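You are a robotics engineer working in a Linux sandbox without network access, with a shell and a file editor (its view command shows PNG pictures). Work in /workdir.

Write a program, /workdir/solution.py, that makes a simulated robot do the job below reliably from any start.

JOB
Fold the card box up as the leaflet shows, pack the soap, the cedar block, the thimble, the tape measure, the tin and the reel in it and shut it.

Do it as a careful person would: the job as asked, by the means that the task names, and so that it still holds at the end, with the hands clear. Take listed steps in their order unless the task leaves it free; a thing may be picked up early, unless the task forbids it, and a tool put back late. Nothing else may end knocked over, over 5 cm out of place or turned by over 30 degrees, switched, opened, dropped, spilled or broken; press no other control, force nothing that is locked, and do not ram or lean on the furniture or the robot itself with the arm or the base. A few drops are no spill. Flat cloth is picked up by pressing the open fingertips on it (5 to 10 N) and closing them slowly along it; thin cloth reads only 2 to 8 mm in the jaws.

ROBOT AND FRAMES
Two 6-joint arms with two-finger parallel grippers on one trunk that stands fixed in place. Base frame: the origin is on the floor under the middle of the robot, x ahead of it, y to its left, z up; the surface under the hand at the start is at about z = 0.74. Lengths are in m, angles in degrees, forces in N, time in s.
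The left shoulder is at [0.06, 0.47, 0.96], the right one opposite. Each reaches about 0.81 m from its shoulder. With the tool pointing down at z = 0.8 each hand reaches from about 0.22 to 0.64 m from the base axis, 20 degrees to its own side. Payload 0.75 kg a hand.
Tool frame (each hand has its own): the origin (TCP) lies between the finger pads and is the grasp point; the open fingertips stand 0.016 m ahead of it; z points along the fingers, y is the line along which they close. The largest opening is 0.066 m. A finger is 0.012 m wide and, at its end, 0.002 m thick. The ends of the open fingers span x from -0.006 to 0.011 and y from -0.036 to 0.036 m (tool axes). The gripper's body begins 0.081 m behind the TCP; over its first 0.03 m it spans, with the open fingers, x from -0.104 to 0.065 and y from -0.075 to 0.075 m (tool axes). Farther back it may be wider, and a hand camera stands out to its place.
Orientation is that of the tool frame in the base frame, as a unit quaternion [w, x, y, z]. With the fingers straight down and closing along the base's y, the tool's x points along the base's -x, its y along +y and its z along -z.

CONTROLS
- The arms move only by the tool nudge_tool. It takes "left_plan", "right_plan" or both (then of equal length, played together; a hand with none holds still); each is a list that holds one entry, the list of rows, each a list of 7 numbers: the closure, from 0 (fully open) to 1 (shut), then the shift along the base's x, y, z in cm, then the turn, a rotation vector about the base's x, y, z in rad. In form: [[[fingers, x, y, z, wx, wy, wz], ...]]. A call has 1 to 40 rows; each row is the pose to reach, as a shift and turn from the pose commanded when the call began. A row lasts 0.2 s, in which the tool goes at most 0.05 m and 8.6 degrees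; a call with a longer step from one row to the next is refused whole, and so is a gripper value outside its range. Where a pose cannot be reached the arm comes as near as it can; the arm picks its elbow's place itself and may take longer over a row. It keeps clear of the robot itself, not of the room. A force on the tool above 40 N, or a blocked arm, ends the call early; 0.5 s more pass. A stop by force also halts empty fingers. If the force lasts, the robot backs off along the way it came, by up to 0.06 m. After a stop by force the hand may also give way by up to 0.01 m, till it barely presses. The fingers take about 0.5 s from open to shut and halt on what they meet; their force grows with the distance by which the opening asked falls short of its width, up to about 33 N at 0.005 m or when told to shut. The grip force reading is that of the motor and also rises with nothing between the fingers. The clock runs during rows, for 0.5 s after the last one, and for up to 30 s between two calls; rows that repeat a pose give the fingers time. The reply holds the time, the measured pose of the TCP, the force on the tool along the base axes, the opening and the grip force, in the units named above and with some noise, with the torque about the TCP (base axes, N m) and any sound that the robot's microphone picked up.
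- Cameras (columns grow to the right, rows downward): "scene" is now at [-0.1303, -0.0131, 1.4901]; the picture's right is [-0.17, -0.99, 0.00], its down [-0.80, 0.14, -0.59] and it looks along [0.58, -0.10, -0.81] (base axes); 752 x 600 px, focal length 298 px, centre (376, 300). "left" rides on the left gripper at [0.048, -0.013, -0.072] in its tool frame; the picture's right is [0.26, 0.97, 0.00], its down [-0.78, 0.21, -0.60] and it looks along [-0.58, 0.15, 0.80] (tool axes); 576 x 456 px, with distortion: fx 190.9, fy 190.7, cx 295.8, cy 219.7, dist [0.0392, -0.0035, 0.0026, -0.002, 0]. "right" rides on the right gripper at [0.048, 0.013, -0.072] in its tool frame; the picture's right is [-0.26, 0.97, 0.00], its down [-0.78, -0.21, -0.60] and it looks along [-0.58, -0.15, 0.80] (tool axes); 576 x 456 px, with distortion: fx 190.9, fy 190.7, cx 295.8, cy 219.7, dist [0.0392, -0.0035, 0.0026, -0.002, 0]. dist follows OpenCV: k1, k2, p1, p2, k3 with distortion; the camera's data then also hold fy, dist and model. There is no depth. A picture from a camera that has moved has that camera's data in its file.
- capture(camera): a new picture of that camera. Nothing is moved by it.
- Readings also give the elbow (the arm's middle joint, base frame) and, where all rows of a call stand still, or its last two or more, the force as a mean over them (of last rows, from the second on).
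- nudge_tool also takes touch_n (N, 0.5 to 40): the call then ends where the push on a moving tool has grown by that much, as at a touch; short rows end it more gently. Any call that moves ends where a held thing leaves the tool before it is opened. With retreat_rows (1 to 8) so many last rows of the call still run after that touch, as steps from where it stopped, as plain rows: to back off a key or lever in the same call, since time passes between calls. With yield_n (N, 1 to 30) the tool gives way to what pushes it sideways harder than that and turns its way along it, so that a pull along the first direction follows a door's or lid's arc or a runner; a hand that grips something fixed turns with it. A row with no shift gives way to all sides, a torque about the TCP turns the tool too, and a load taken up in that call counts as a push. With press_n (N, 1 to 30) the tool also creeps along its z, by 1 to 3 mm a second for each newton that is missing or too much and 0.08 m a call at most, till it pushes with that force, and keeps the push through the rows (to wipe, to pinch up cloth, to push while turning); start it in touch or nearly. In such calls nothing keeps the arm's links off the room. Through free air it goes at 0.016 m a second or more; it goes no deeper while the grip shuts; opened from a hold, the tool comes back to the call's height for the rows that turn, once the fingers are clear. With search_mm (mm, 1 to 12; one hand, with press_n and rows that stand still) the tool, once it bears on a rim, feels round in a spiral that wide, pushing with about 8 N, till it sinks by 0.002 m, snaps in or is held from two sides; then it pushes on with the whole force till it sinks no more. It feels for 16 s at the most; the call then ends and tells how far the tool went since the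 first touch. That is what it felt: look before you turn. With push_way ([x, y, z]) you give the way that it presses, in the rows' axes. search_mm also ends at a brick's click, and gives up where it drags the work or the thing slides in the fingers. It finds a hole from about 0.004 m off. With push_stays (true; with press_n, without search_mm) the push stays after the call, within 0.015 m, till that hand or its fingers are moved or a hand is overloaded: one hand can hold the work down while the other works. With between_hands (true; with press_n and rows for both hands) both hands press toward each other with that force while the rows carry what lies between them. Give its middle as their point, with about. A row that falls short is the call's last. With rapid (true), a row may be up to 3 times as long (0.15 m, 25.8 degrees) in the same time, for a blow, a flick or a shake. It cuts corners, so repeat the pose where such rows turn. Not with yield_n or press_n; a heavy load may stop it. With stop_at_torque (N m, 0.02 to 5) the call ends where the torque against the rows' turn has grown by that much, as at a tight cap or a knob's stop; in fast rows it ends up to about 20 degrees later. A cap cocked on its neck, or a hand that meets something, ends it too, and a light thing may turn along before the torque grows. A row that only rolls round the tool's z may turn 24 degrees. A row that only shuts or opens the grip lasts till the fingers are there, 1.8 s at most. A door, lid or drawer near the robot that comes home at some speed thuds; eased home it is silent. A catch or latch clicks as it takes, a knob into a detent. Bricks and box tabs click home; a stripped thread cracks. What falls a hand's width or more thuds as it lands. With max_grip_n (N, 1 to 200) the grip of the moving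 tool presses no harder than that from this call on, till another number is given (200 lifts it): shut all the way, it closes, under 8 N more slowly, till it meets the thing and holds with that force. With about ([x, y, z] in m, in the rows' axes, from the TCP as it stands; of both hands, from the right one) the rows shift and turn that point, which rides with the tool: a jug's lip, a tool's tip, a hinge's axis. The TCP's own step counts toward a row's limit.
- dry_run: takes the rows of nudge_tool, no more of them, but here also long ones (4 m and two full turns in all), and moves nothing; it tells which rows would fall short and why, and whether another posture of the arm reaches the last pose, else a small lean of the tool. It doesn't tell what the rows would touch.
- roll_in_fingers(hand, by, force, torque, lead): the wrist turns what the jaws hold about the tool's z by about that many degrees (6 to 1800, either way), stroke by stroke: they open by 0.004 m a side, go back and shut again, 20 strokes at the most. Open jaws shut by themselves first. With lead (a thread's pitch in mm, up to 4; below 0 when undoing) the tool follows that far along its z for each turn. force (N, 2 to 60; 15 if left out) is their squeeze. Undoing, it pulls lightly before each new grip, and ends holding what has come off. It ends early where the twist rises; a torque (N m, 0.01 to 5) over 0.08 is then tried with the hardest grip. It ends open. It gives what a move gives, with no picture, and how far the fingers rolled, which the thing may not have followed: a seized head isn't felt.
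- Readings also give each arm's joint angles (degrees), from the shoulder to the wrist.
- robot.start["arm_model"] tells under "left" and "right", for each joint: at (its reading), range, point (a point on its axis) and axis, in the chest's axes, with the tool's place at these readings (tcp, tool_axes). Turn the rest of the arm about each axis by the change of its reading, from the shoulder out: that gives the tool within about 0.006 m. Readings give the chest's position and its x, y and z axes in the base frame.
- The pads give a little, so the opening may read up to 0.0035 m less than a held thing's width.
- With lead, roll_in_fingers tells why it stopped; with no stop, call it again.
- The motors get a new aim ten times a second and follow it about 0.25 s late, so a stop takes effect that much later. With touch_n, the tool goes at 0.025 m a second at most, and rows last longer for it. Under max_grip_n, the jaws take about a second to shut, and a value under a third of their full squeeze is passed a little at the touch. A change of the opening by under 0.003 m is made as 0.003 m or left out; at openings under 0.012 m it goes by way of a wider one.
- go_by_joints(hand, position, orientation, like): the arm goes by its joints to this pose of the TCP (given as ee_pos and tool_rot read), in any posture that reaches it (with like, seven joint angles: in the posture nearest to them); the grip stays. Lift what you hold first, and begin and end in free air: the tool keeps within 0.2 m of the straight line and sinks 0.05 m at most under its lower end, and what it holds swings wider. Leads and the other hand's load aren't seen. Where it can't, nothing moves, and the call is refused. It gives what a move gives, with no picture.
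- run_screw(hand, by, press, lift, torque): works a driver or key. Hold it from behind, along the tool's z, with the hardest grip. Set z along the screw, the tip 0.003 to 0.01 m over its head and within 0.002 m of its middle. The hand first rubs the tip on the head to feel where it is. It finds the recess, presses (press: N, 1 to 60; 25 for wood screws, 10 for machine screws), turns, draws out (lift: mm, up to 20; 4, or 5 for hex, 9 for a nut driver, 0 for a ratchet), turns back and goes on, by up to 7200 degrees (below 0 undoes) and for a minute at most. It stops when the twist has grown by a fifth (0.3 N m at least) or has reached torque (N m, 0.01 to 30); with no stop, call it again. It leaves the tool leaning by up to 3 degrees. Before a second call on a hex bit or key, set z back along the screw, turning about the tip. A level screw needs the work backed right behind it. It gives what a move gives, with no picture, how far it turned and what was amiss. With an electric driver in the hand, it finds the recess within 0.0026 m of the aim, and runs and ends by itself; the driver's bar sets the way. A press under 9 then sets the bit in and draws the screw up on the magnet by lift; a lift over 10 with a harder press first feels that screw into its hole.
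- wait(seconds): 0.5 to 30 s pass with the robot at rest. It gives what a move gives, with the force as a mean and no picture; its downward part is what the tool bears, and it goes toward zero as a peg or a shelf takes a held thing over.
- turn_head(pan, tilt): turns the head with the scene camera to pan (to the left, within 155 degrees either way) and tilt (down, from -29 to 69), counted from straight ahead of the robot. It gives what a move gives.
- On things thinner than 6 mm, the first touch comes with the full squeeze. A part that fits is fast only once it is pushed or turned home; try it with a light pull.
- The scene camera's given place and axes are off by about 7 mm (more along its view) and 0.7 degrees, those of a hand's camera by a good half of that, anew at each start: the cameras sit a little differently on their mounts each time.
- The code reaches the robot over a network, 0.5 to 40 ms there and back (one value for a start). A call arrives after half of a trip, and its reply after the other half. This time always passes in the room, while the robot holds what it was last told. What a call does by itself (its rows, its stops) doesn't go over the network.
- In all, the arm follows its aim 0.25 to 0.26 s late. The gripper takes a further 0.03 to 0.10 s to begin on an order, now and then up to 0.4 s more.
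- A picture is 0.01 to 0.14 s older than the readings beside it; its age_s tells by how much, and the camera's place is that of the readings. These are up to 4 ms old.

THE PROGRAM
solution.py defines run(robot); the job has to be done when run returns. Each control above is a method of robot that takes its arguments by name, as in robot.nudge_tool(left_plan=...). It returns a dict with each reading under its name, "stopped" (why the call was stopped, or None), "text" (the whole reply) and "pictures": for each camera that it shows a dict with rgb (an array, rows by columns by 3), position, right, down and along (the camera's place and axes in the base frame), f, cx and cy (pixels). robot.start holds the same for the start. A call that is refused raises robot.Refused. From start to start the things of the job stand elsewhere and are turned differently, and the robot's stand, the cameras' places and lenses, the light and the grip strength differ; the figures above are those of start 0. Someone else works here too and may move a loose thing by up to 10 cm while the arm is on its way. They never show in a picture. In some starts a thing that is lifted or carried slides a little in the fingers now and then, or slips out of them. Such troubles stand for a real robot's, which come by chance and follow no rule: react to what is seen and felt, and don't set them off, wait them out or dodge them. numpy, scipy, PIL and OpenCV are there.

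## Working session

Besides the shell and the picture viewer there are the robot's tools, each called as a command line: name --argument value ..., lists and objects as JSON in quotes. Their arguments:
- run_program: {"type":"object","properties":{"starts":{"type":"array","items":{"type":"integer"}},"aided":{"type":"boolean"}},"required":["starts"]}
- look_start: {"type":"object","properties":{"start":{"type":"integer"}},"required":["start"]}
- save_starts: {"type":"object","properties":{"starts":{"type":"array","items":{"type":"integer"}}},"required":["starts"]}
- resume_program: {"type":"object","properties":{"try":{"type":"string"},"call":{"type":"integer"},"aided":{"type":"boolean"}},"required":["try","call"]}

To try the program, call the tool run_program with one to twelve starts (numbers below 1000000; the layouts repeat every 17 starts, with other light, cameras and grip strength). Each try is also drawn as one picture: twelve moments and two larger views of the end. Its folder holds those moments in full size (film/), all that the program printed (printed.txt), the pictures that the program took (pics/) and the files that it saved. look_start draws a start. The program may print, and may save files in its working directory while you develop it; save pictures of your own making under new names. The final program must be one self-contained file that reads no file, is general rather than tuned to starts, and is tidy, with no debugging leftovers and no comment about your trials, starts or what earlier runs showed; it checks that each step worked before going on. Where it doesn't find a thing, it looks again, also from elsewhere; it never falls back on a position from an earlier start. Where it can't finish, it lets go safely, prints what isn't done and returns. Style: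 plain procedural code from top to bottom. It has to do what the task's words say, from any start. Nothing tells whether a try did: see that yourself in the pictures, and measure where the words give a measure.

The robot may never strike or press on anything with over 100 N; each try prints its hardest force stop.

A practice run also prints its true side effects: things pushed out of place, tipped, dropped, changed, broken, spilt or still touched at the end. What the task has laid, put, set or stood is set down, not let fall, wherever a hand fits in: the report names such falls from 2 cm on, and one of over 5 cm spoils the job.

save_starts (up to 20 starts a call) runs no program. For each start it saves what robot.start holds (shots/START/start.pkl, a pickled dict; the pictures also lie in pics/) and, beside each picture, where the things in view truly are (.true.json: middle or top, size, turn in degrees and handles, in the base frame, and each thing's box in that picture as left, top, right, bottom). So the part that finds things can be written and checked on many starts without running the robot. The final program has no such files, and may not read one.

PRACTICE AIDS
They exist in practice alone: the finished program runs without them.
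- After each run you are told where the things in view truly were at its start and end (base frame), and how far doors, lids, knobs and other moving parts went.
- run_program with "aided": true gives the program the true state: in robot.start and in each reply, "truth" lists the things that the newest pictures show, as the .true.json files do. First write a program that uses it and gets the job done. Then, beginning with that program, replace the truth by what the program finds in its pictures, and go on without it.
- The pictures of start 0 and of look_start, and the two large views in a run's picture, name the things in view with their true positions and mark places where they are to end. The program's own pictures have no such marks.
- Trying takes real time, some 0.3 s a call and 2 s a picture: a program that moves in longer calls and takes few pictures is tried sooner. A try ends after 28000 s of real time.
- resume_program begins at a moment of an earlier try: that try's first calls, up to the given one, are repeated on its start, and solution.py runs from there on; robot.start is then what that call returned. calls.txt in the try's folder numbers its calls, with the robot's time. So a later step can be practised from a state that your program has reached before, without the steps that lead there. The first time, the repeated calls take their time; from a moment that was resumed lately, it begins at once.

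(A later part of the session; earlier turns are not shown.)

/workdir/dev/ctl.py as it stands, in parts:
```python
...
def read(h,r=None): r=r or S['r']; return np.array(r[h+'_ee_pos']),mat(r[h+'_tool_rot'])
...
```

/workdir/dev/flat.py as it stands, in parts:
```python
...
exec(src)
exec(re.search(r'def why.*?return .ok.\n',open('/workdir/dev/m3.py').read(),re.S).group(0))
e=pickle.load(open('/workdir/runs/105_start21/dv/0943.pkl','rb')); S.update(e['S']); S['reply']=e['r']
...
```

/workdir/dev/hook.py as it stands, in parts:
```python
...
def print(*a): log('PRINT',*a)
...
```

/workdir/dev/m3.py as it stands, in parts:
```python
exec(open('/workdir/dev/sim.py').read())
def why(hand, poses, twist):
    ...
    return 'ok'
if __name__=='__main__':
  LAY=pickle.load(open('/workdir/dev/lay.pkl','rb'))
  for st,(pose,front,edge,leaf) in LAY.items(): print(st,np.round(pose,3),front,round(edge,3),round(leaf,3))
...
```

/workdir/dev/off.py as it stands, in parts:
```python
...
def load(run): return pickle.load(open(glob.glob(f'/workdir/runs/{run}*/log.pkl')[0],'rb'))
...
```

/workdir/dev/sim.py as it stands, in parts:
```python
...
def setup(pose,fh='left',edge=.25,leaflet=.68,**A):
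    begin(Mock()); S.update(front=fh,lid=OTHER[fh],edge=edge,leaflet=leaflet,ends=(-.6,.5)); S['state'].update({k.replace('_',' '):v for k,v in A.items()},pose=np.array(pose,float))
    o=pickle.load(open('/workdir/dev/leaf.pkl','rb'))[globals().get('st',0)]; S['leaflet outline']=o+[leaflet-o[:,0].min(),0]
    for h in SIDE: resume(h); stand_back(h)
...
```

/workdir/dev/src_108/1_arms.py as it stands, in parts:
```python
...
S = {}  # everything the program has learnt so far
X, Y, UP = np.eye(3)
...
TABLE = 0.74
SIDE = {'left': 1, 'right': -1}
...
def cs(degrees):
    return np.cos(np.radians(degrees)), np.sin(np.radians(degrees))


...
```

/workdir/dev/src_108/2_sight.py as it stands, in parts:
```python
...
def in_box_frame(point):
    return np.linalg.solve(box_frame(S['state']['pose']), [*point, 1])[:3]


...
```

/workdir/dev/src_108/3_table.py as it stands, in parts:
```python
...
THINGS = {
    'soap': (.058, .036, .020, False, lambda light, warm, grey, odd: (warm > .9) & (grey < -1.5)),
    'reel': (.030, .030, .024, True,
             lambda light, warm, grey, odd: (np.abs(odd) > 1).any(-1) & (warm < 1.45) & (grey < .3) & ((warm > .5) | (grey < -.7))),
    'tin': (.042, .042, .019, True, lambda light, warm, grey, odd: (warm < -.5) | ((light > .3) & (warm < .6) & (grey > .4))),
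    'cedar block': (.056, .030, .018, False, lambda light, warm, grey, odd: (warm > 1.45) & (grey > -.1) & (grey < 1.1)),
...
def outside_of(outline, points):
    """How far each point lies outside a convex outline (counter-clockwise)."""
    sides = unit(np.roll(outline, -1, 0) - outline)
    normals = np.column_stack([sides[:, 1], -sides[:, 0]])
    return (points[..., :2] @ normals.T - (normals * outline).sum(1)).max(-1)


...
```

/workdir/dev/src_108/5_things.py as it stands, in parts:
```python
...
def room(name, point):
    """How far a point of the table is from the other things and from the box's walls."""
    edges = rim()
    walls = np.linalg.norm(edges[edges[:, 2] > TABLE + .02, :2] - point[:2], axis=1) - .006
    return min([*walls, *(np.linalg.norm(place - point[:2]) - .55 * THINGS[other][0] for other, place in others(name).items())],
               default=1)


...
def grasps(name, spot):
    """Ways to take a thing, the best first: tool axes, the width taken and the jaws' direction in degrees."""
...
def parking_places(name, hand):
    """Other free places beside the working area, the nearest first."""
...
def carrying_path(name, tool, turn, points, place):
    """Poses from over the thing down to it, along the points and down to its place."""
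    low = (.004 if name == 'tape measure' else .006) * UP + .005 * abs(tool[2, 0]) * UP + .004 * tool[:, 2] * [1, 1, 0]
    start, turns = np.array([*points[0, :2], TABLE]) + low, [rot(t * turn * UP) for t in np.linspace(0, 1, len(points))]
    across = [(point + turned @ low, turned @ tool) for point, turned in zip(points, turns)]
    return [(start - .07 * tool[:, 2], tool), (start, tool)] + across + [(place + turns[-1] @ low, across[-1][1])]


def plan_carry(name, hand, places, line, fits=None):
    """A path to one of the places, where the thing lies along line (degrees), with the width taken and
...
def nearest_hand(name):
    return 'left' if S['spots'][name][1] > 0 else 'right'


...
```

```bash
cd /workdir && cat src/1_arms.py src/3_table.py src/9_main.py
```

```text
"""Folds the card box as its leaflet shows, packs the six things and shuts the lid.

Box frame: origin in the middle of the floor, x toward the robot ("near"), y toward
the lid, z up.  The "front" hand works at the front wall, the "lid" hand at the lid.
"""
import re

import cv2
import numpy as np
from scipy.ndimage import gaussian_filter1d
from scipy.spatial.transform import Rotation

S = {}  # everything the program has learnt so far
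X, Y, UP = np.eye(3)
NONE = np.zeros(3)
TABLE = 0.74
SIDE = {'left': 1, 'right': -1}
OTHER = {'left': 'right', 'right': 'left'}
OPEN = 0.066
TIP = np.array([0.003, 0, 0.016])
BODY = np.array([[x, s * y, z] for x, y in ((-.104, .075), (0, .06), (.065, .075)) for s in (1, -1) for z in (-.097, -.127)])
LIMITS = np.radians([[-175, 175], [-104, 70], [2, 178], [-175, 175], [-105, 126], [-175, 175]])
FRICTION = np.radians([.30, .62, .47, .19, .14, .26])
STIFFNESS = np.array([80, 290, 245, 28, 70, 15.])


# ---------------------------------------------------------------- geometry

def unit(v):
    return np.asarray(v, float) / np.linalg.norm(v, axis=-1, keepdims=True)


def cs(degrees):
    return np.cos(np.radians(degrees)), np.sin(np.radians(degrees))


def wrap(angle):
    return (angle + np.pi) % (2 * np.pi) - np.pi


def rot(vector):
    return cv2.Rodrigues(np.asarray(vector, float))[0]


def rotvec(matrix):
    return Rotation.from_matrix(matrix).as_rotvec()


def frame(z, x):
    """Tool axes with the fingers along z and the camera's side toward x."""
    z = unit(z)
    x = unit(x - z * np.dot(x, z))
    return np.column_stack([x, np.cross(z, x), z])


def chain(hand, q):
    """TCP, tool axes, joint places and joint axes of an arm at the joint angles q."""
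    s = SIDE[hand]
    waist = rot(-s * q[0] * UP)
    fore = waist @ rot((q[1] + q[2]) * Y)
    rolled = fore @ rot(-s * q[3] * UP)
    tool = rolled @ rot(q[4] * Y) @ rot(-s * q[5] * UP)
    shoulder = np.array([.06, .47 * s, .96])
    elbow = shoulder + waist @ rot(q[1] * Y) @ [.05955, 0, .3]
    wrist = elbow + .3 * fore[:, 2]
    places = np.array([shoulder, shoulder, elbow, wrist, wrist, wrist])
    axes = np.array([-s * UP, waist[:, 1], waist[:, 1], -s * fore[:, 2], rolled[:, 1], -s * tool[:, 2]])
    return wrist + .1998 * tool[:, 2], tool, places, axes


def inverse(hand, tip, tool, near):
    """Joint angles that put the fingertips at tip, with the wrist posture of near."""
    s = SIDE[hand]
    wrist = tip - tool @ TIP - .1998 * tool[:, 2] - [.06, .47 * s, .96]
    upper, lean, span = np.hypot(.05955, .3), np.arctan2(.05955, .3), np.linalg.norm(wrist)
    if not .1 < span < upper + .3:
        return None
    q0 = -s * np.arctan2(wrist[1], wrist[0])
    q1 = np.arccos(wrist[2] / span) - np.arccos((upper**2 + span**2 - .09) / (2 * upper * span)) - lean
    q2 = np.arccos((span**2 - upper**2 - .09) / (.6 * upper)) + lean
    m = (rot(-s * q0 * UP) @ rot((q1 + q2) * Y)).T @ tool
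    q = np.array([q0, q1, q2, -s * np.arctan2(m[1, 2], m[0, 2]), np.arccos(np.clip(m[2, 2], -1, 1)),
                  -s * np.arctan2(m[2, 1], -m[2, 0])])
    if abs(wrap(q[3] - near[3])) > np.pi / 2:
        q[3:] = wrap(q[3] + np.pi), -q[4], wrap(q[5] + np.pi)
    return q


# ---------------------------------------------------------------- arms
# A pose is (fingertip, tool axes, closure, push); None keeps a value.  The soft joints
# are commanded beyond the pose by their sag, their friction and the wanted push.

def call(name, **arguments):
    try:
        reply = getattr(S['robot'], name)(**arguments)
    except S['robot'].Refused as refusal:
        raise RuntimeError(f'{name} refused: {refusal}')
    if 'left_ee_pos' in reply:
        S['reply'] = reply
    S['clicks'] += sum(line.count('click') for line in reply['text'].split('\n') if line.startswith('heard'))
    return reply


def reading(hand):
    w, x, y, z = S['reply'][hand + '_tool_rot']
    return np.array(S['reply'][hand + '_ee_pos']), Rotation.from_quat([x, y, z, w]).as_matrix()


def joints(hand):
    coarse = np.radians(np.delete(S['reply'][hand + '_joint angles'], 2))
    tcp, tool = reading(hand)
    fine = inverse(hand, tcp + tool @ TIP, tool, coarse)
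    return coarse if fine is None or np.abs(fine - coarse).max() > .01 else fine


def here(hand):
    tcp, tool = chain(hand, joints(hand) + S['state'][hand])[:2]
    return tcp + tool @ TIP, tool


def width(hand):
    return S['reply'][hand + '_grip_width']


def closure(opening):
    return float(np.clip(1 - opening / OPEN, 0, 1))


def solve(hand, tip, tool, near):
    q = inverse(hand, tip, tool, near)
    if q is None:
        raise RuntimeError(f'the {hand} hand cannot reach {np.round(tip, 3)}')
    return q - S['state'][hand]


def command(hand, q, push):
    tcp, tool, places, axes = chain(hand, q)
    wrist_load = axes @ np.cross(UP, tool[:, 2])
    upper, fore = np.sin(q[1] + .196), np.sin(q[1] + q[2])
    sag = np.radians([0, .88 * upper + .62 * fore, .6 * fore, 0, 0, 0] + wrist_load * [0, .17, .1, .48, .28, 0])
    load = np.cross(axes, tcp + tool @ TIP - places) @ push / STIFFNESS
    aim = q - sag + load + FRICTION * S['way'][hand] + S['trim'][hand]
    if np.any(aim < LIMITS[:, 0] + .02) or np.any(aim > LIMITS[:, 1] - .02):
        raise RuntimeError(f'a joint of the {hand} arm is at its end')
    return aim


def drive(hand, aim):
    tcp, tool = chain(hand, aim)[:2]
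    x, y, z, w = Rotation.from_matrix(tool).as_quat().tolist()
    reply = call('go_by_joints', hand=hand, position=tcp.tolist(), orientation=[w, x, y, z],
                 like=np.degrees(np.insert(aim, 2, 0)).tolist())
    S['sent'][hand] = aim
    return reply


def jump(hand, tip, tool, near=np.zeros(6)):
    """Goes through free air by the joints."""
    q = solve(hand, tip, tool, near)
    S['way'][hand], S['trim'][hand] = np.zeros(6), np.zeros(6)
    reply = drive(hand, command(hand, q, NONE))
    if reply['stopped']:
        resume(hand)
        raise RuntimeError(reply['stopped'])
    S['q'][hand], S['aim'][hand] = q, (tip, tool, S['aim'][hand][2], NONE)


def resume(hand):
    """Takes the place where the hand has come to rest as its aim."""
    S['q'][hand], S['way'][hand], S['trim'][hand] = joints(hand), np.zeros(6), np.zeros(6)
    S['aim'][hand] = *here(hand), S['aim'][hand][2], NONE
    S['sent'][hand] = joints(hand)
    drive(hand, command(hand, S['q'][hand], NONE))


def play(rows, loaded=False, **options):
    """Plays rows of (joint command, closure); with loaded, losing the held thing is an error."""
    done = 0
    while done < len(next(iter(rows.values()))):
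        plans = {}
        for hand in rows:
            tcp, tool = chain(hand, S['sent'][hand])[:2]
            plan = []
            for aim, grip in rows[hand][done:done + 40]:
                place, axes = chain(hand, aim)[:2]
                plan.append([float(grip), *(100 * (place - tcp)).tolist(), *rotvec(axes @ tool.T).tolist()])
            plans[hand + '_plan'], S['sent'][hand] = [plan], aim
        reply = call('nudge_tool', **plans, **options)
        stop = reply['stopped'] or ''
        if 'left the tool' in stop and not loaded:
            done += int(re.search(r'row (\d+)', stop).group(1))
            for hand in rows:
                drive(hand, rows[hand][done - 1][0])
        elif stop or 'out of reach' in reply['text']:
            for hand in rows:
                resume(hand)
            raise RuntimeError(stop or 'a hand fell short of its way')
        else:
            done += 40


def move(paths, step=.02, turn=6, hold=0, **options):
    """Moves one or both hands through their lists of poses, by step and turn a row at most."""
    rows = {hand: [] for hand in paths}
    aims, q = dict(S['aim']), dict(S['q'])
    for i in range(max(map(len, paths.values()))):
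        goals, count = {}, 1
        for hand, path in paths.items():
            pose = (*path[min(i, len(path) - 1)], None, None, None, None)
            old = aims[hand]
            new = goals[hand] = tuple(a if b is None else b for a, b in zip(old, pose))
            count = max(count, np.linalg.norm(new[0] - old[0]) / step, np.linalg.norm(new[3] - old[3]) / 4,
                        np.degrees(np.linalg.norm(rotvec(new[1] @ old[1].T))) / turn)
        for hand, new in goals.items():
            old = aims[hand]
            twist = rotvec(new[1] @ old[1].T)
            for t in np.linspace(0, 1, int(count - 1e-6) + 2)[1:]:
                tip, grip, push = (old[k] + t * (new[k] - old[k]) for k in (0, 2, 3))
                last, q[hand] = q[hand], solve(hand, tip, rot(t * twist) @ old[1], q[hand])
                S['way'][hand] = np.clip(S['way'][hand] + (q[hand] - last) / .002, -1, 1)
                rows[hand].append((command(hand, q[hand], push), grip))
            aims[hand] = new
    S['aim'], S['q'] = aims, q
    play({hand: path + path[-1:] * hold for hand, path in rows.items()}, **options)


def go(hand, tip=None, tool=None, grip=None, push=None, **options):
    move({hand: [(tip, tool, grip, push)]}, **options)


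def bear_down(hand, press):
    """Presses on something that does not give way, against the whole friction of the joints."""
    tcp, _, places, axes = chain(hand, S['q'][hand])
    S['way'][hand] = np.clip(np.cross(axes, tcp - places) @ (-press * UP) / (FRICTION * STIFFNESS), -1, 1)
    go(hand, push=-press * UP)


def settle(hand, within=.0015):
    """Works off what the joints' friction has left between the hand and its aim."""
    for _ in range(4):
        if np.linalg.norm(here(hand)[0] - S['aim'][hand][0]) < within:
            break
        error = S['q'][hand] - joints(hand)
        off = np.abs(error) > np.radians([.08, .08, .1, .3, .25, .6])
        back = off & (error * S['way'][hand] < np.abs(error) / 2)
        S['way'][hand] = np.where(back, np.sign(error), S['way'][hand])
        S['trim'][hand] = np.clip(S['trim'][hand] + error * (off & ~back), -FRICTION, FRICTION)
        play({hand: [(command(hand, S['q'][hand], S['aim'][hand][3]), S['aim'][hand][2])]})
    S['trim'][hand] = S['trim'][hand] / 2


# ---------------------------------------------------------------- the table and what stands on it

# length, width, height, whether round, and the test for its colours
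THINGS = {
    'soap': (.058, .036, .020, False, lambda light, warm, grey, odd: (warm > .9) & (grey < -1.5)),
    'reel': (.030, .030, .024, True,
             lambda light, warm, grey, odd: (np.abs(odd) > 1).any(-1) & (warm < 1.45) & (grey < .3) & ((warm > .5) | (grey < -.7))),
    'tin': (.042, .042, .019, True, lambda light, warm, grey, odd: (warm < -.5) | ((light > .3) & (warm < .6) & (grey > .4))),
    'cedar block': (.056, .030, .018, False, lambda light, warm, grey, odd: (warm > 1.45) & (grey > -.1) & (grey < 1.1)),
    'tape measure': (.046, .046, .017, True, lambda light, warm, grey, odd: (warm > 1.6) & (grey > 1.3)),
    'thimble': (.019, .019, .023, True,
                lambda light, warm, grey, odd: (odd[..., ::2] > .7).all(-1) & (light > -.15) & (warm < .9) & (grey > .2))}
SCENE_SLACK = [.015, .01, .02, .012, .012, .012]


def top_view(view, x_range, y_range, height, step):
    """The picture as seen from above at this height: the grid's points and the image on it."""
    x, y = np.meshgrid(np.arange(*x_range, step), np.arange(*y_range, step), indexing='ij')
    points = np.dstack([x, y, np.full_like(x, TABLE + height)])
    return points, sample(view['image'], project(view, points, *camera(view, S['state'])))


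def disc(radius):
    return cv2.getStructuringElement(cv2.MORPH_ELLIPSE, (2 * int(radius) + 1,) * 2)


def largest(mask):
    count, labels, stats, _ = cv2.connectedComponentsWithStats(mask.astype(np.uint8))
    if count < 2:
        raise RuntimeError('nothing of the expected colour is in the picture')
    return labels == 1 + stats[1:, cv2.CC_STAT_AREA].argmax()


def survey(view):
    """Finds the table's edges and the leaflet; returns the points of the table that card covers."""
    points, image = top_view(view, (.18, .85), (-.75, .75), 0, .003)
    table = cv2.morphologyEx(is_table(image).astype(np.uint8), cv2.MORPH_OPEN, disc(2)) > 0
    x, y = points[:, 0, 0], points[0, :, 1]
    S['edge'] = x[table[:, np.abs(y) < .45].mean(1) > .2].min()
    across = y[table[(x > S['edge']) & (x < S['edge'] + .3)].mean(0) > .3]
    S['ends'] = across.min(), across.max()
    white = (image[..., 0] > np.median(image[table, 0]) + .4) & (image[..., 2] > .4) & (np.abs(points[..., 1]) < .4)
    leaflet = points[largest(cv2.morphologyEx(white.astype(np.uint8), cv2.MORPH_CLOSE, disc(1)))]
    S['leaflet outline'] = cv2.convexHull(leaflet[:, :2].astype(np.float32))[:, 0]
    card = is_card(image) & (points[..., 0] > S['edge'] + .01) & (np.abs(points[..., 1]) < .4)
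    return points[largest(cv2.morphologyEx(card.astype(np.uint8), cv2.MORPH_OPEN, disc(2)))][:, :2]


def find_blank(view):
    """Finds the flat blank, and by the side on which its lid lies gives each hand its part."""
    covered = survey(view)
    axis = np.linalg.eigh(np.cov(covered.T))[1][:, 1]
    found = []
    for hand, m in SIDE.items():
        S['front'] = hand
        lid_way = axis * -np.sign(m * axis[1])
        middle = covered.mean(0) - .06 * lid_way
        S['state'] = {**unfitted(), 'pose': np.array([middle[0], m * middle[1], np.degrees(np.arcsin(lid_way[0]))])}
        refine([view], {'pose': [.03, .03, 8], 'scene mount': SCENE_SLACK}, (12, 8, 5, 3))
        found.append((agreement([view], S['state']), hand, S['state']))
    _, S['front'], S['state'] = max(found, key=lambda f: f[0])
    S['lid'] = OTHER[S['front']]
    return matched([view]) > .8


def outside_of(outline, points):
    """How far each point lies outside a convex outline (counter-clockwise)."""
    sides = unit(np.roll(outline, -1, 0) - outline)
    normals = np.column_stack([sides[:, 1], -sides[:, 0]])
    return (points[..., :2] @ normals.T - (normals * outline).sum(1)).max(-1)


def others(name):
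    """The places of the other things, on the table or in the box."""
    places = {**S['spots'], **{other: at(*place) for other, place in S['packed'].items()}}
    return {other: place[:2] for other, place in places.items() if other != name}


def locate(name, view, near=None):
    """Where the picture shows a thing, near a place or anywhere on the table: (x, y, turn) or None.
    A thing that has slipped from the fingers may also lie on nearly level card."""
    length, breadth, height, _, colours = THINGS[name]
    level = height / 2
    if name == 'thimble':  # it mirrors the table, so only its dome stands out
        length, breadth, height, level = .014, .014, .005, .020
    step = .002 if view['name'] == 'scene' else .001
    window = ((.18, .81), (-.75, .75)) if near is None else near[:2, None] + [-.15, .15]
    points, image = top_view(view, *window, level, step)
    origin = camera(view, S['state'])[0]
    levels = np.clip(image * [40, 30, 30] + [0, 100, 128], 0, 255).astype(np.uint8)
    usual = (cv2.medianBlur(levels, 2 * int(.026 / step) + 1) - np.array([0, 100, 128])) / [40, 30, 30]
    odd = (image - usual) / [.13, .3, .35]
    mask = colours(image[..., 0] - np.median(image[..., 0][is_table(image)]), image[..., 1], image[..., 2], odd)
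    rays, placed = points[::2, ::2] - origin, placements(S['state'])
    behind = cast(placed, origin, rays.reshape(-1, 3))[0].reshape(rays.shape[:2])
    behind = cv2.resize(behind.astype(np.int16), mask.shape[::-1], interpolation=cv2.INTER_NEAREST)
    card = (behind >= 0) & (placed[behind, 2, 2] > .92) & (name in S['on_the_way'])
    box = cv2.dilate(((behind >= 0) & ~card).astype(np.uint8), disc(.004 / step))
    ground = origin + (points - origin) * (TABLE - origin[2]) / (TABLE + level - origin[2])
    mask &= ((points[..., :2] > [S['edge'], S['ends'][0]]).all(-1) & (points[..., :2] < [S['edge'] + .55, S['ends'][1]]).all(-1)
             & (outside_of(S['leaflet outline'], ground) > .004) & (box == 0))
    for other, place in others(name).items():
        if name == 'thimble' or other in S['packed']:
            mask &= np.linalg.norm(points[..., :2] - place, axis=-1) > .5 * THINGS[other][1] + .008
    core, inner, ring = (disc(r / step) for r in (.55 * breadth, .5 * length + .009, .5 * length + .018))
    ring -= np.pad(inner, (len(ring) - len(inner)) // 2)
    strange = sum(~(is_table(values) | (card & is_card(values))) for values in (usual, image))
    clutter = 1.3 * mask + (.5 if name == 'thimble' else .25) * strange + .1 * card
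    score = (cv2.filter2D(mask.astype(np.float32), -1, core / core.sum())
             - cv2.filter2D(clutter.astype(np.float32), -1, ring / ring.sum()))
    middle = points[np.unravel_index(score.argmax(), score.shape)]
    if score.max() < .2:
        return None
    distance = np.linalg.norm(points - middle, axis=-1)
    labels = cv2.connectedComponents((mask & (distance < .6 * length + .014)).astype(np.uint8))[1]
    blob = np.isin(labels, labels[mask & (distance < .55 * breadth)])
    moments = cv2.moments(cv2.convexHull(points[blob][:, :2].astype(np.float32)))
    slant = height * (middle - origin)[:2] / (origin[2] - middle[2])
    if not (.12 if name == 'thimble' else .3) < moments['m00'] / (breadth * (length + np.linalg.norm(slant))) < 1.7:
        return None
    spread = np.array([[moments['mu20'], moments['mu11']], [moments['mu11'], moments['mu02']]]) / moments['m00']
    long_way = np.linalg.eigh(spread - np.outer(slant, slant) / 12)[1][:, 1]
    return np.array([moments['m10'] / moments['m00'], moments['m01'] / moments['m00'],
                     np.degrees(np.arctan2(long_way[1], long_way[0]))])


# ---------------------------------------------------------------- the job

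TROUBLES = RuntimeError, ValueError, cv2.error


def begin(robot):
    S.clear()
    S.update(robot=robot, reply=robot.start, clicks=0, tint={}, mounts={}, sent={}, q={}, way={}, trim={}, state=unfitted(),
             spots={}, packed={}, on_the_way=set(), holding={}, pins={}, clamp=None, troubles=0,
             aim={hand: (None, None, 0., NONE) for hand in SIDE})


def withdraw(hand):
    """Puts back what the hand holds, opens it and draws it back the way its fingers point."""
    if hand in S['holding'] and width(hand) > .008:
        (tip, tool), level = S['holding'][hand], (TABLE + clear_height()) * UP
        try:
            move({hand: [(here(hand)[0] * [1, 1, 0] + level,), (tip * [1, 1, 0] + level, tool), (tip + .02 * UP,)]})
            go(hand, tip, step=.005)
        except RuntimeError:
            resume(hand)
    tip, tool = here(hand)
    if tip[2] > TABLE + clear_height() - .02:
        return
    for retreat in (.05 * tool[:, 2], -.04 * UP, NONE):
        try:
            tip = here(hand)[0]
            go(hand, tip, tool, closure(width(hand) + .016), NONE, hold=2)
            go(hand, tip - retreat, step=.01)
            return leave(hand)
        except RuntimeError:
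            resume(hand)


def hands_off():
    """Takes both hands off the work, the one that holds the box last."""
    holders = [*S['pins'], *(S['clamp'] or [])]
    for hand in sorted(SIDE, key=lambda hand: hand in holders):
        withdraw(hand)
    S.update(holding={}, pins={}, clamp=None)
    for hand in SIDE:
        stand_back(hand)


def achieve(step, *arguments, angles={}):
    """Repeats a step till it tells of success or the creases have at least these angles."""
    name, troubled, S['troubles'] = ' '.join([step.__name__.replace('_', ' '), *arguments]), False, 0
    for tries_left in range(6, -1, -1):
        try:
            if troubled:
                hands_off()
                if step is not calibrate:
                    watch(*angles)
                troubled = False
            if angles and all(S['state'][crease] >= angle for crease, angle in angles.items()):
                return
            if tries_left and step(*arguments):
                return
        except TROUBLES as trouble:
            print(f'{name}: {trouble}')
            troubled, S['troubles'] = True, S['troubles'] + 1
    raise RuntimeError(name)


def run(robot):
    begin(robot)
    try:
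        achieve(calibrate)
        achieve(clear_table)
        for end in ENDS:
            achieve(fold_side, end, angles={end + ' side': 69})
        for ear in ('near back ear', 'far back ear', 'near front ear', 'far front ear'):
            achieve(fold_ear, ear, angles={ear: 70})
        achieve(fold_front, angles={'front': 35})
        achieve(roll_wall, angles={'front': 80, 'inner': 60})
        achieve(raise_lid, angles={'back': 30})
        for wing in ('near wing', 'far wing'):
            achieve(bend_wing, wing, angles={wing: 70})
            achieve(squeeze_wing, wing, angles={wing: 92})
        achieve(bend_flap, angles={'flap': 45})
        achieve(place_box)
        for name in SLOTS:
            achieve(pack, name)
        achieve(shut_lid, angles={'lid': 88, 'back': 86})
        print('The box is folded and shut.')
    except RuntimeError as step:
        print(f'Not done: "{step}" and the steps after it.')
    missing = ', '.join(name for name in THINGS if name not in S['packed'] or name in S['on_the_way'])
    print(f'Not packed: {missing}.' if missing else 'All things are packed.')
    try:
        hands_off()
    except TROUBLES as trouble:
        print(f'The hands are not back at rest: {trouble}')
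```

```bash
cd /workdir && cat > dev/m_far.py <<'EOF'
exec(open('/workdir/dev/sim.py').read())
import collections
src=open('/workdir/dev/m3.py').read(); exec(src[src.index('def why'):src.index("if __name__")])
LAY=pickle.load(open('/workdir/dev/lay.pkl','rb'))
st=13
pose,front,edge,leaf=LAY[st]; print(pose,front,edge,leaf)
setup(pose,front,edge,leaf); print(S['leaflet outline'].round(3).tolist())
name='reel'
for hand in SIDE:
    S['spots']={name:np.array([.632,.023,0.])}
    spot=np.array([.632,.023,TABLE]); C=collections.Counter()
    for tool,span,angle in grasps(name,S['spots'][name]):
        tilt=round(np.degrees(np.arccos(-tool[2,2])))
        P=carrying_path(name,tool,0,spot[None]+.03*UP,spot)
        C[tilt,tuple(sorted(why(hand,P,t) for t in (0,np.pi)))]+=1
    print(hand,sorted(C.items()))
    print(plan_carry(name,hand,parking_places(name,hand)[:30:2],0) is not None)
EOF
python3 dev/m_far.py; ls runs/108_start217/pics | tail -40 | tr '\n' ' '; ls runs/108_start222/pics | tr '\n' ' ' | tail -c 1500
```

```text
[  0.453   0.075 -14.35 ] left 0.23700000000000004 0.6990000000000005
[[0.849, 0.276], [0.825, 0.282], [0.774, 0.282], [0.735, 0.279], [0.717, 0.276], [0.714, 0.273], [0.711, 0.219], [0.699, -0.078], [0.699, -0.105], [0.702, -0.108], [0.723, -0.111], [0.747, -0.114], [0.828, -0.123], [0.849, -0.123]]
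left [((0, ('reach@0', 'reach@0')), 24), ((7, ('reach@0', 'reach@0')), 48), ((14, ('reach@0', 'reach@0')), 48), ((20, ('reach@0', 'reach@0')), 48), ((30, ('lim1@0', 'lim1@0')), 3), ((30, ('lim3@0', 'reach@1')), 4), ((30, ('reach@0', 'reach@0')), 40), ((30, ('reach@1', 'reach@1')), 1), ((38, ('lim1@0', 'lim1@0')), 4), ((38, ('lim1@1', 'lim1@1')), 4), ((38, ('reach@0', 'reach@0')), 36), ((38, ('reach@1', 'reach@1')), 4), ((45, ('lim1@1', 'lim1@1')), 8), ((45, ('reach@0', 'reach@0')), 36), ((45, ('reach@1', 'reach@1')), 4), ((52, ('lim1@1', 'lim1@1')), 5), ((52, ('reach@0', 'reach@0')), 36), ((52, ('reach@1', 'reach@1')), 3), ((52, ('sing@0', 'sing@0')), 4)]
True
right [((0, ('reach@0', 'reach@0')), 24), ((7, ('reach@0', 'reach@0')), 48), ((14, ('reach@0', 'reach@0')), 48), ((20, ('reach@0', 'reach@0')), 48), ((30, ('reach@0', 'reach@0')), 48), ((38, ('lim1@0', 'lim1@0')), 3), ((38, ('lim3@0', 'lim5@0')), 1), ((38, ('lim3@0', 'reach@1')), 1), ((38, ('reach@0', 'reach@0')), 40), ((38, ('reach@1', 'reach@1')), 3), ((45, ('lim1@0', 'lim1@0')), 2), ((45, ('reach@0', 'reach@0')), 38), ((45, ('reach@1', 'reach@1')), 8), ((52, ('lim1@0', 'lim1@0')), 3), ((52, ('lim1@1', 'lim1@1')), 3), ((52, ('reach@0', 'reach@0')), 37), ((52, ('reach@1', 'reach@1')), 3), ((52, ('sing@0', 'sing@0')), 2)]
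False
042_left.json 042_left.png 056_scene.json 056_scene.png 057_left.json 057_left.png 059_scene.json 059_scene.png 062_right.json 062_right.png 077_right.json 077_right.png 098_scene.json 098_scene.png 099_left.json 099_left.png 101_scene.json 101_scene.png 104_scene.json 104_scene.png 105_left.json 105_left.png 107_scene.json 107_scene.png 110_scene.json 110_scene.png 111_left.json 111_left.png 113_scene.json 113_scene.png 116_scene.json 116_scene.png 117_left.json 117_left.png 119_scene.json 119_scene.png 122_scene.json 122_scene.png 123_left.json 123_left.png _scene.json 536_scene.png 537_left.json 537_left.png 542_scene.json 542_scene.png 543_right.json 543_right.png 558_scene.json 558_scene.png 559_right.json 559_right.png 563_scene.json 563_scene.png 564_right.json 564_right.png 578_scene.json 578_scene.png 579_right.json 579_right.png 585_scene.json 585_scene.png 586_left.json 586_left.png 591_scene.json 591_scene.png 592_right.json 592_right.png 608_scene.json 608_scene.png 609_left.json 609_left.png 612_scene.json 612_scene.png 613_left.json 613_left.png 618_scene.json 618_scene.png 619_left.json 619_left.png 625_scene.json 625_scene.png 628_left.json 628_left.png 633_scene.json 633_scene.png 634_left.json 634_left.png 645_left.json 645_left.png 658_scene.json 658_scene.png 659_left.json 659_left.png 662_left.json 662_left.png 668_scene.json 668_scene.png 669_left.json 669_left.png 680_left.json 680_left.png 689_scene.json 689_scene.png 690_left.json 690_left.png 699_right.json 699_right.png 707_scene.json 707_scene.png 708_right.json 708_right.png 719_right.json 719_right.png 725_scene.json 725_scene.png 726_right.json 726_right.png 737_right.json 737_right.png 746_scene.json 746_scene.png 747_right.json 747_right.png 758_scene.json 758_scene.png 759_left.json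 759_left.png 762_scene.json 762_scene.png 763_left.json 763_left.png 768_scene.json 768_scene.png 769_right.json 769_right.png 778_scene.json 778_scene.png 779_left.json 779_left.png 780_right.json 780_right.png 797_scene.json 797_scene.png 798_left.json 798_left.png 
```

View /workdir/runs/108_start217/film.png

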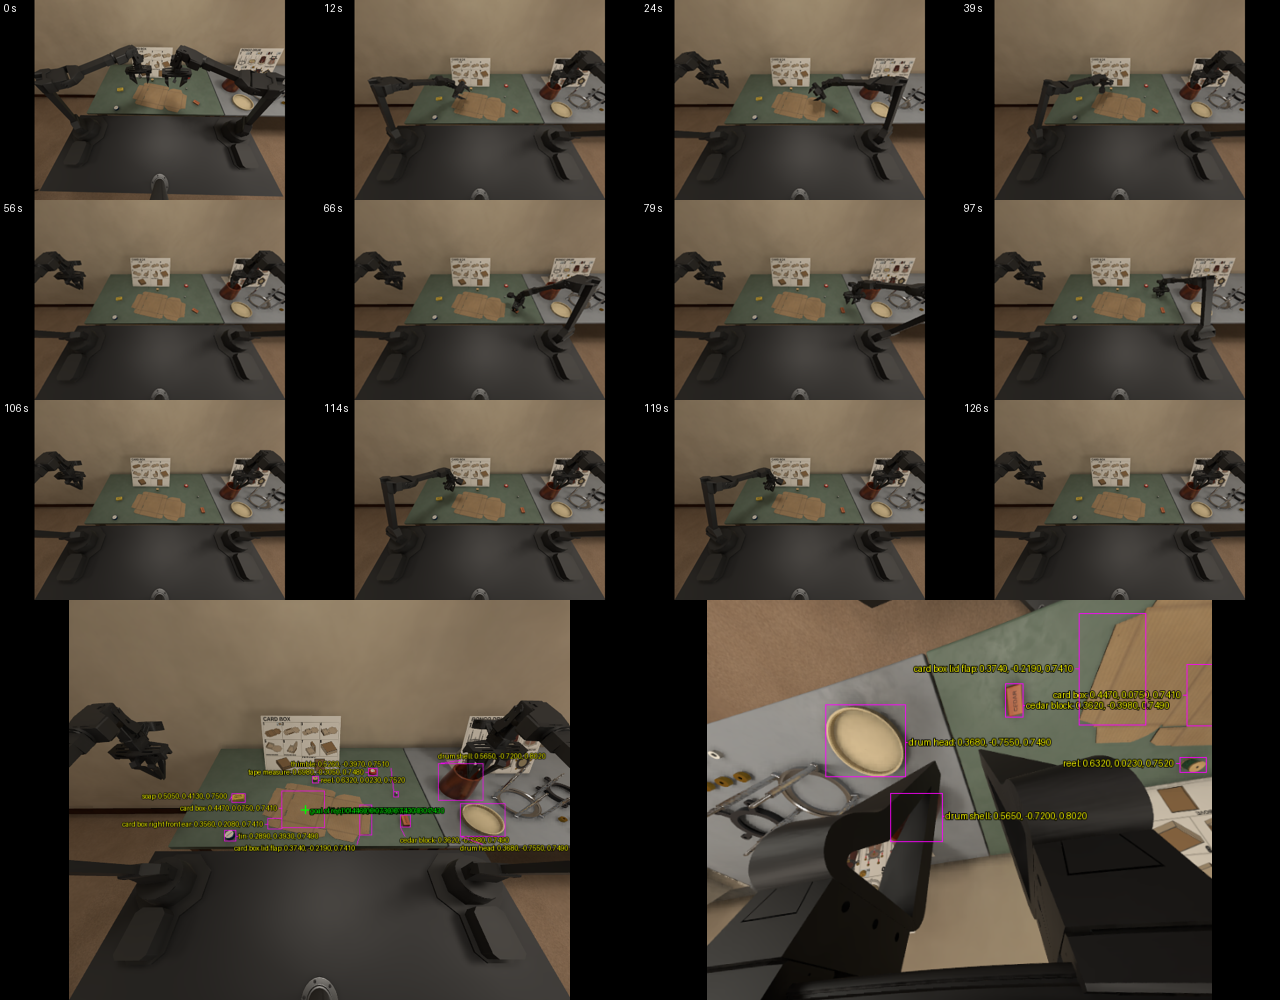

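```bash
cd /workdir && ls runs/108_start217/pics/*.png | xargs -n1 basename | tr '\n' ' '; sed -n 18,50p runs/108_start217/calls.txt | tr '\n' ';'; echo; sed -n 632,685p runs/108_start222/calls.txt | tr '\n' ';'; cat dev/raw.py
```

```text
000_left.png 000_right.png 000_scene.png 007_scene.png 009_left.png 011_left.png 014_left.png 016_left.png 018_left.png 022_right.png 024_right.png 027_right.png 029_right.png 031_right.png 034_scene.png 037_left.png 042_left.png 056_scene.png 057_left.png 059_scene.png 062_right.png 077_right.png 098_scene.png 099_left.png 101_scene.png 104_scene.png 105_left.png 107_scene.png 110_scene.png 111_left.png 113_scene.png 116_scene.png 117_left.png 119_scene.png 122_scene.png 123_left.png 18 20.7 s go_by_joints;19 20.7 s capture;20 22.6 s go_by_joints;21 22.6 s capture;22 24.2 s go_by_joints;23 24.2 s capture;24 25.5 s go_by_joints;25 25.5 s capture;26 29.0 s go_by_joints;27 29.0 s capture;28 31.2 s go_by_joints;29 32.6 s capture;30 36.0 s go_by_joints;31 37.3 s nudge_tool;32 37.3 s capture;33 38.9 s nudge_tool;34 41.5 s go_by_joints;35 42.6 s nudge_tool;36 42.6 s capture;37 44.4 s nudge_tool;38 45.1 s nudge_tool;39 46.2 s nudge_tool;40 49.9 s nudge_tool;41 51.0 s nudge_tool;42 52.6 s nudge_tool;43 54.1 s nudge_tool;44 56.0 s go_by_joints;45 57.6 s go_by_joints;46 58.7 s nudge_tool;47 58.7 s capture;48 58.8 s capture;49 60.5 s go_by_joints;50 60.5 s capture;
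632 1031.6 s nudge_tool;633 1037.2 s nudge_tool;634 1037.2 s capture;635 1037.3 s capture;636 1039.1 s nudge_tool;637 1039.8 s nudge_tool;638 1040.5 s nudge_tool;639 1041.2 s nudge_tool;640 1042.0 s nudge_tool;641 1043.9 s nudge_tool;642 1045.0 s nudge_tool;643 1046.9 s nudge_tool;644 1048.6 s go_by_joints;645 1050.1 s nudge_tool;646 1050.2 s capture;647 1052.0 s nudge_tool;648 1052.7 s nudge_tool;649 1053.5 s nudge_tool;650 1054.2 s nudge_tool;651 1054.9 s nudge_tool;652 1056.0 s nudge_tool;653 1058.8 s nudge_tool;654 1066.5 s nudge_tool;655 1066.5 s capture;656 1066.5 s capture;657 1068.3 s nudge_tool;658 1069.1 s nudge_tool;659 1071.0 s nudge_tool;660 1072.1 s nudge_tool;661 1074.0 s nudge_tool;662 1076.0 s go_by_joints;663 1078.4 s go_by_joints;664 1079.9 s nudge_tool;665 1080.0 s capture;666 1081.8 s nudge_tool;667 1082.5 s nudge_tool;668 1083.2 s nudge_tool;669 1084.0 s nudge_tool;670 1085.2 s nudge_tool;671 1088.3 s nudge_tool;672 1096.3 s nudge_tool;673 1096.4 s capture;674 1096.4 s capture;675 1098.2 s nudge_tool;676 1098.9 s nudge_tool;677 1099.7 s nudge_tool;678 1100.4 s nudge_tool;679 1101.1 s nudge_tool;680 1103.0 s nudge_tool;681 1104.2 s nudge_tool;682 1106.3 s nudge_tool;683 1108.7 s go_by_joints;684 1110.2 s nudge_tool;685 1110.2 s capture;# raw.py COLS SCALE run:n,n : raw logged pictures
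import sys,glob,pickle,cv2,numpy as np
ims=[]; s=float(sys.argv[2])
for a in sys.argv[3:]:
    run,n=a.split(':'); d=sorted(glob.glob(f'/workdir/runs/{run}*'))[0]
    for k in n.split(','):
        e=pickle.load(open(f'{d}/dv/{int(k):04d}.pkl','rb')); im=e['pic']['rgb'][:,:,::-1].copy()
        if e['cam']=='scene': im=cv2.resize(im[190:418,232:520],(576,456),interpolation=cv2.INTER_CUBIC)
        im=cv2.resize(im,(int(576*s),int(456*s)),interpolation=cv2.INTER_AREA)
        cv2.putText(im,'%d %s'%(e['n'],e['cam']),(5,20),0,.6,(255,255,0),2); ims.append(im)
c=int(sys.argv[1])
while len(ims)%c: ims.append(0*ims[0])
cv2.imwrite('/workdir/dev/v.png',np.vstack([np.hstack(ims[i:i+c]) for i in range(0,len(ims),c)]))
```

```bash
cd /workdir && cat > dev/pp.py <<'EOF'
# pp.py COLS SCALE rundir name name ... : the program's own pictures side by side
import sys,cv2,numpy as np
ims=[]; s=float(sys.argv[2]); d=sys.argv[3]
for k in sys.argv[4:]:
    im=cv2.imread(f'/workdir/runs/{d}/pics/{k}.png')
    if 'scene' in k: im=cv2.resize(im[190:418,232:520],(576,456),interpolation=cv2.INTER_CUBIC)
    im=cv2.resize(im,(int(576*s),int(456*s)),interpolation=cv2.INTER_AREA)
    cv2.putText(im,k,(5,20),0,.6,(255,255,0),2); ims.append(im)
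c=int(sys.argv[1])
while len(ims)%c: ims.append(0*ims[0])
cv2.imwrite('/workdir/dev/v.png',np.vstack([np.hstack(ims[i:i+c]) for i in range(0,len(ims),c)]))
EOF
python3 dev/pp.py 3 .75 108_start217 034_scene 037_left 042_left 056_scene 057_left 099_left; cp dev/v.png dev/v1.png; ls runs/108_start222/pics/*.png | xargs -n1 basename | tail -42 | tr '\n' ' '; sed -n 575,632p runs/108_start222/calls.txt | tr '\n' ';' | sed 's/nudge_tool/n/g'
```

```text
586_left.png 591_scene.png 592_right.png 608_scene.png 609_left.png 612_scene.png 613_left.png 618_scene.png 619_left.png 625_scene.png 628_left.png 633_scene.png 634_left.png 645_left.png 658_scene.png 659_left.png 662_left.png 668_scene.png 669_left.png 680_left.png 689_scene.png 690_left.png 699_right.png 707_scene.png 708_right.png 719_right.png 725_scene.png 726_right.png 737_right.png 746_scene.png 747_right.png 758_scene.png 759_left.png 762_scene.png 763_left.png 768_scene.png 769_right.png 778_scene.png 779_left.png 780_right.png 797_scene.png 798_left.png 575 951.6 s capture;576 957.2 s go_by_joints;577 958.7 s n;578 958.7 s capture;579 958.8 s capture;580 960.2 s n;581 962.9 s n;582 964.8 s n;583 965.6 s n;584 965.6 s capture;585 965.6 s capture;586 967.0 s n;587 968.1 s n;588 969.5 s n;589 971.4 s n;590 973.2 s go_by_joints;591 973.3 s capture;592 975.5 s go_by_joints;593 977.0 s n;594 977.1 s capture;595 978.9 s n;596 980.0 s n;597 982.9 s n;598 988.6 s n;599 988.6 s capture;600 988.6 s capture;601 990.4 s n;602 991.3 s n;603 992.1 s n;604 992.8 s n;605 993.6 s n;606 995.5 s n;607 996.7 s n;608 998.6 s n;609 1001.0 s go_by_joints;610 1002.6 s n;611 1002.6 s capture;612 1004.4 s n;613 1005.1 s n;614 1006.1 s n;615 1007.2 s n;616 1009.8 s n;617 1010.5 s go_by_joints;618 1011.6 s n;619 1013.2 s n;620 1014.9 s n;621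 1016.2 s go_by_joints;622 1017.8 s go_by_joints;623 1020.6 s n;624 1020.6 s capture;625 1020.6 s capture;626 1022.4 s go_by_joints;627 1024.1 s n;628 1024.1 s capture;629 1026.0 s n;630 1026.7 s n;631 1027.8 s n;632 1031.6 s n;
```

View /workdir/dev/v1.png

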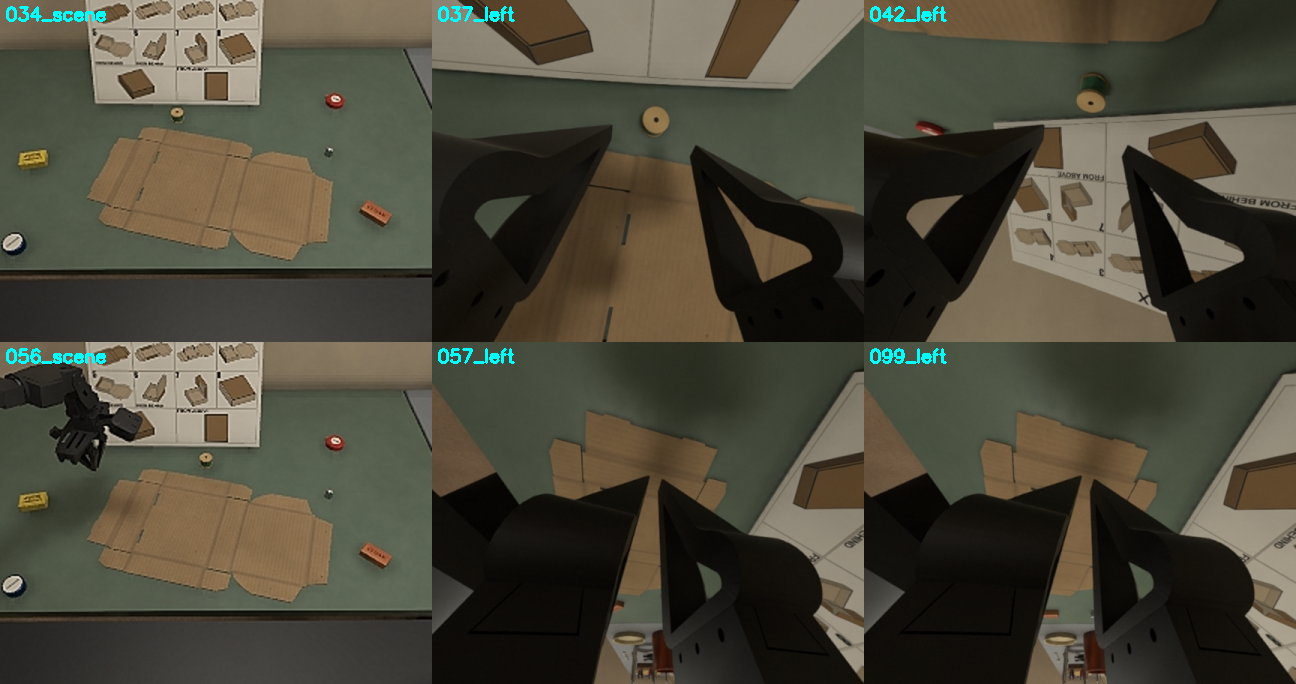

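```bash
cd /workdir && cat > dev/m_dist.py <<'EOF'
exec(open('/workdir/dev/sim.py').read())
import collections
from multiprocessing import Pool
LAY=pickle.load(open('/workdir/dev/lay.pkl','rb'))
def one(st_):
    global st; st=st_
    rng=np.random.default_rng(st); pose,front,edge,leaf=LAY[st]; setup(pose,front,edge,leaf); S['ends']=(-.58,.52)
    T=json.load(open(glob.glob(f'/workdir/shots/{st}/pics/*scene.true.json')[0])); T=T if isinstance(T,list) else T.get('things',T)
    base={t['name']:np.array([*t['centre'][:2],t['yaw']]) for t in T if t['name'] in THINGS}; out=[]
    for name,p in base.items():
        d0=min(np.hypot(p[0]-.06,p[1]-.47*s) for s in (1,-1))
        for a in range(0,360,45):
            for k in SIDE: S['state'][k]=rng.normal(size=6)*np.radians([.6,.3,.3,2.5,2,3])
            q=p+[*(rng.uniform(.06,.1)*np.array(cs(a+rng.uniform(0,45)))),rng.uniform(-30,30)]
            S['spots']={**base,name:q}; r=THINGS[name][0]/2
            b=in_box_frame([*q[:2],TABLE])
            if q[0]<edge+r or not S['ends'][0]+r<q[1]<S['ends'][1]-r or outside_of(S['leaflet outline'],q[:2])<r+.005 or room(name,q)<r or (abs(b[0])<.145+r and -.19-r<b[1]<.32+r): continue
            hand=nearest_hand(name); t=time.time()
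            ok=PLAN(name,hand) is not None
            out.append((st,name,round(d0,3),np.round(q,3).tolist(),round(min(np.hypot(q[0]-.06,q[1]-.47*s) for s in (1,-1)),3),ok,round(time.time()-t,1)))
    return out
def PLAN(name,hand): return plan_carry(name,hand,parking_places(name,hand)[:30:2],0)
if __name__=='__main__':
    R=sum(Pool(os.cpu_count()).map(one,list(LAY)),[])
    print(len(R),sum(not r[5] for r in R),'max start dist',sorted({r[2] for r in R})[-12:],'max t',max(r[6] for r in R))
    for r in R:
        if not r[5]: print(r)
EOF
sed -i '1a import os' dev/m_dist.py; nproc; time python3 dev/m_dist.py
```

```text
2
558 10 max start dist [np.float64(0.629), np.float64(0.638), np.float64(0.64), np.float64(0.644), np.float64(0.652), np.float64(0.659), np.float64(0.663), np.float64(0.685), np.float64(0.686), np.float64(0.688), np.float64(0.694), np.float64(0.703)] max t 0.2
(0, 'thimble', np.float64(0.663), [0.806, -0.39, 52.358], np.float64(0.75), False, 0.1)
(0, 'thimble', np.float64(0.663), [0.797, -0.457, 42.369], np.float64(0.738), False, 0.1)
(2, 'thimble', np.float64(0.686), [0.648, -0.008, 145.93], np.float64(0.748), False, 0.1)
(3, 'thimble', np.float64(0.644), [0.732, -0.183, -15.812], np.float64(0.731), False, 0.1)
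(11, 'thimble', np.float64(0.703), [0.663, 0.022, -53.06], np.float64(0.752), False, 0.1)
(11, 'tin', np.float64(0.688), [0.815, 0.343, 22.273], np.float64(0.766), False, 0.1)
(11, 'tin', np.float64(0.688), [0.795, 0.403, 43.343], np.float64(0.738), False, 0.1)
(11, 'tin', np.float64(0.688), [0.812, 0.318, 26.832], np.float64(0.767), False, 0.1)
(13, 'tape measure', np.float64(0.659), [0.761, -0.278, 36.979], np.float64(0.727), False, 0.1)
(13, 'reel', np.float64(0.694), [0.644, 0.016, 40.551], np.float64(0.739), False, 0.1)
real	0m17.035s
user	0m31.866s
sys	0m0.143s
```

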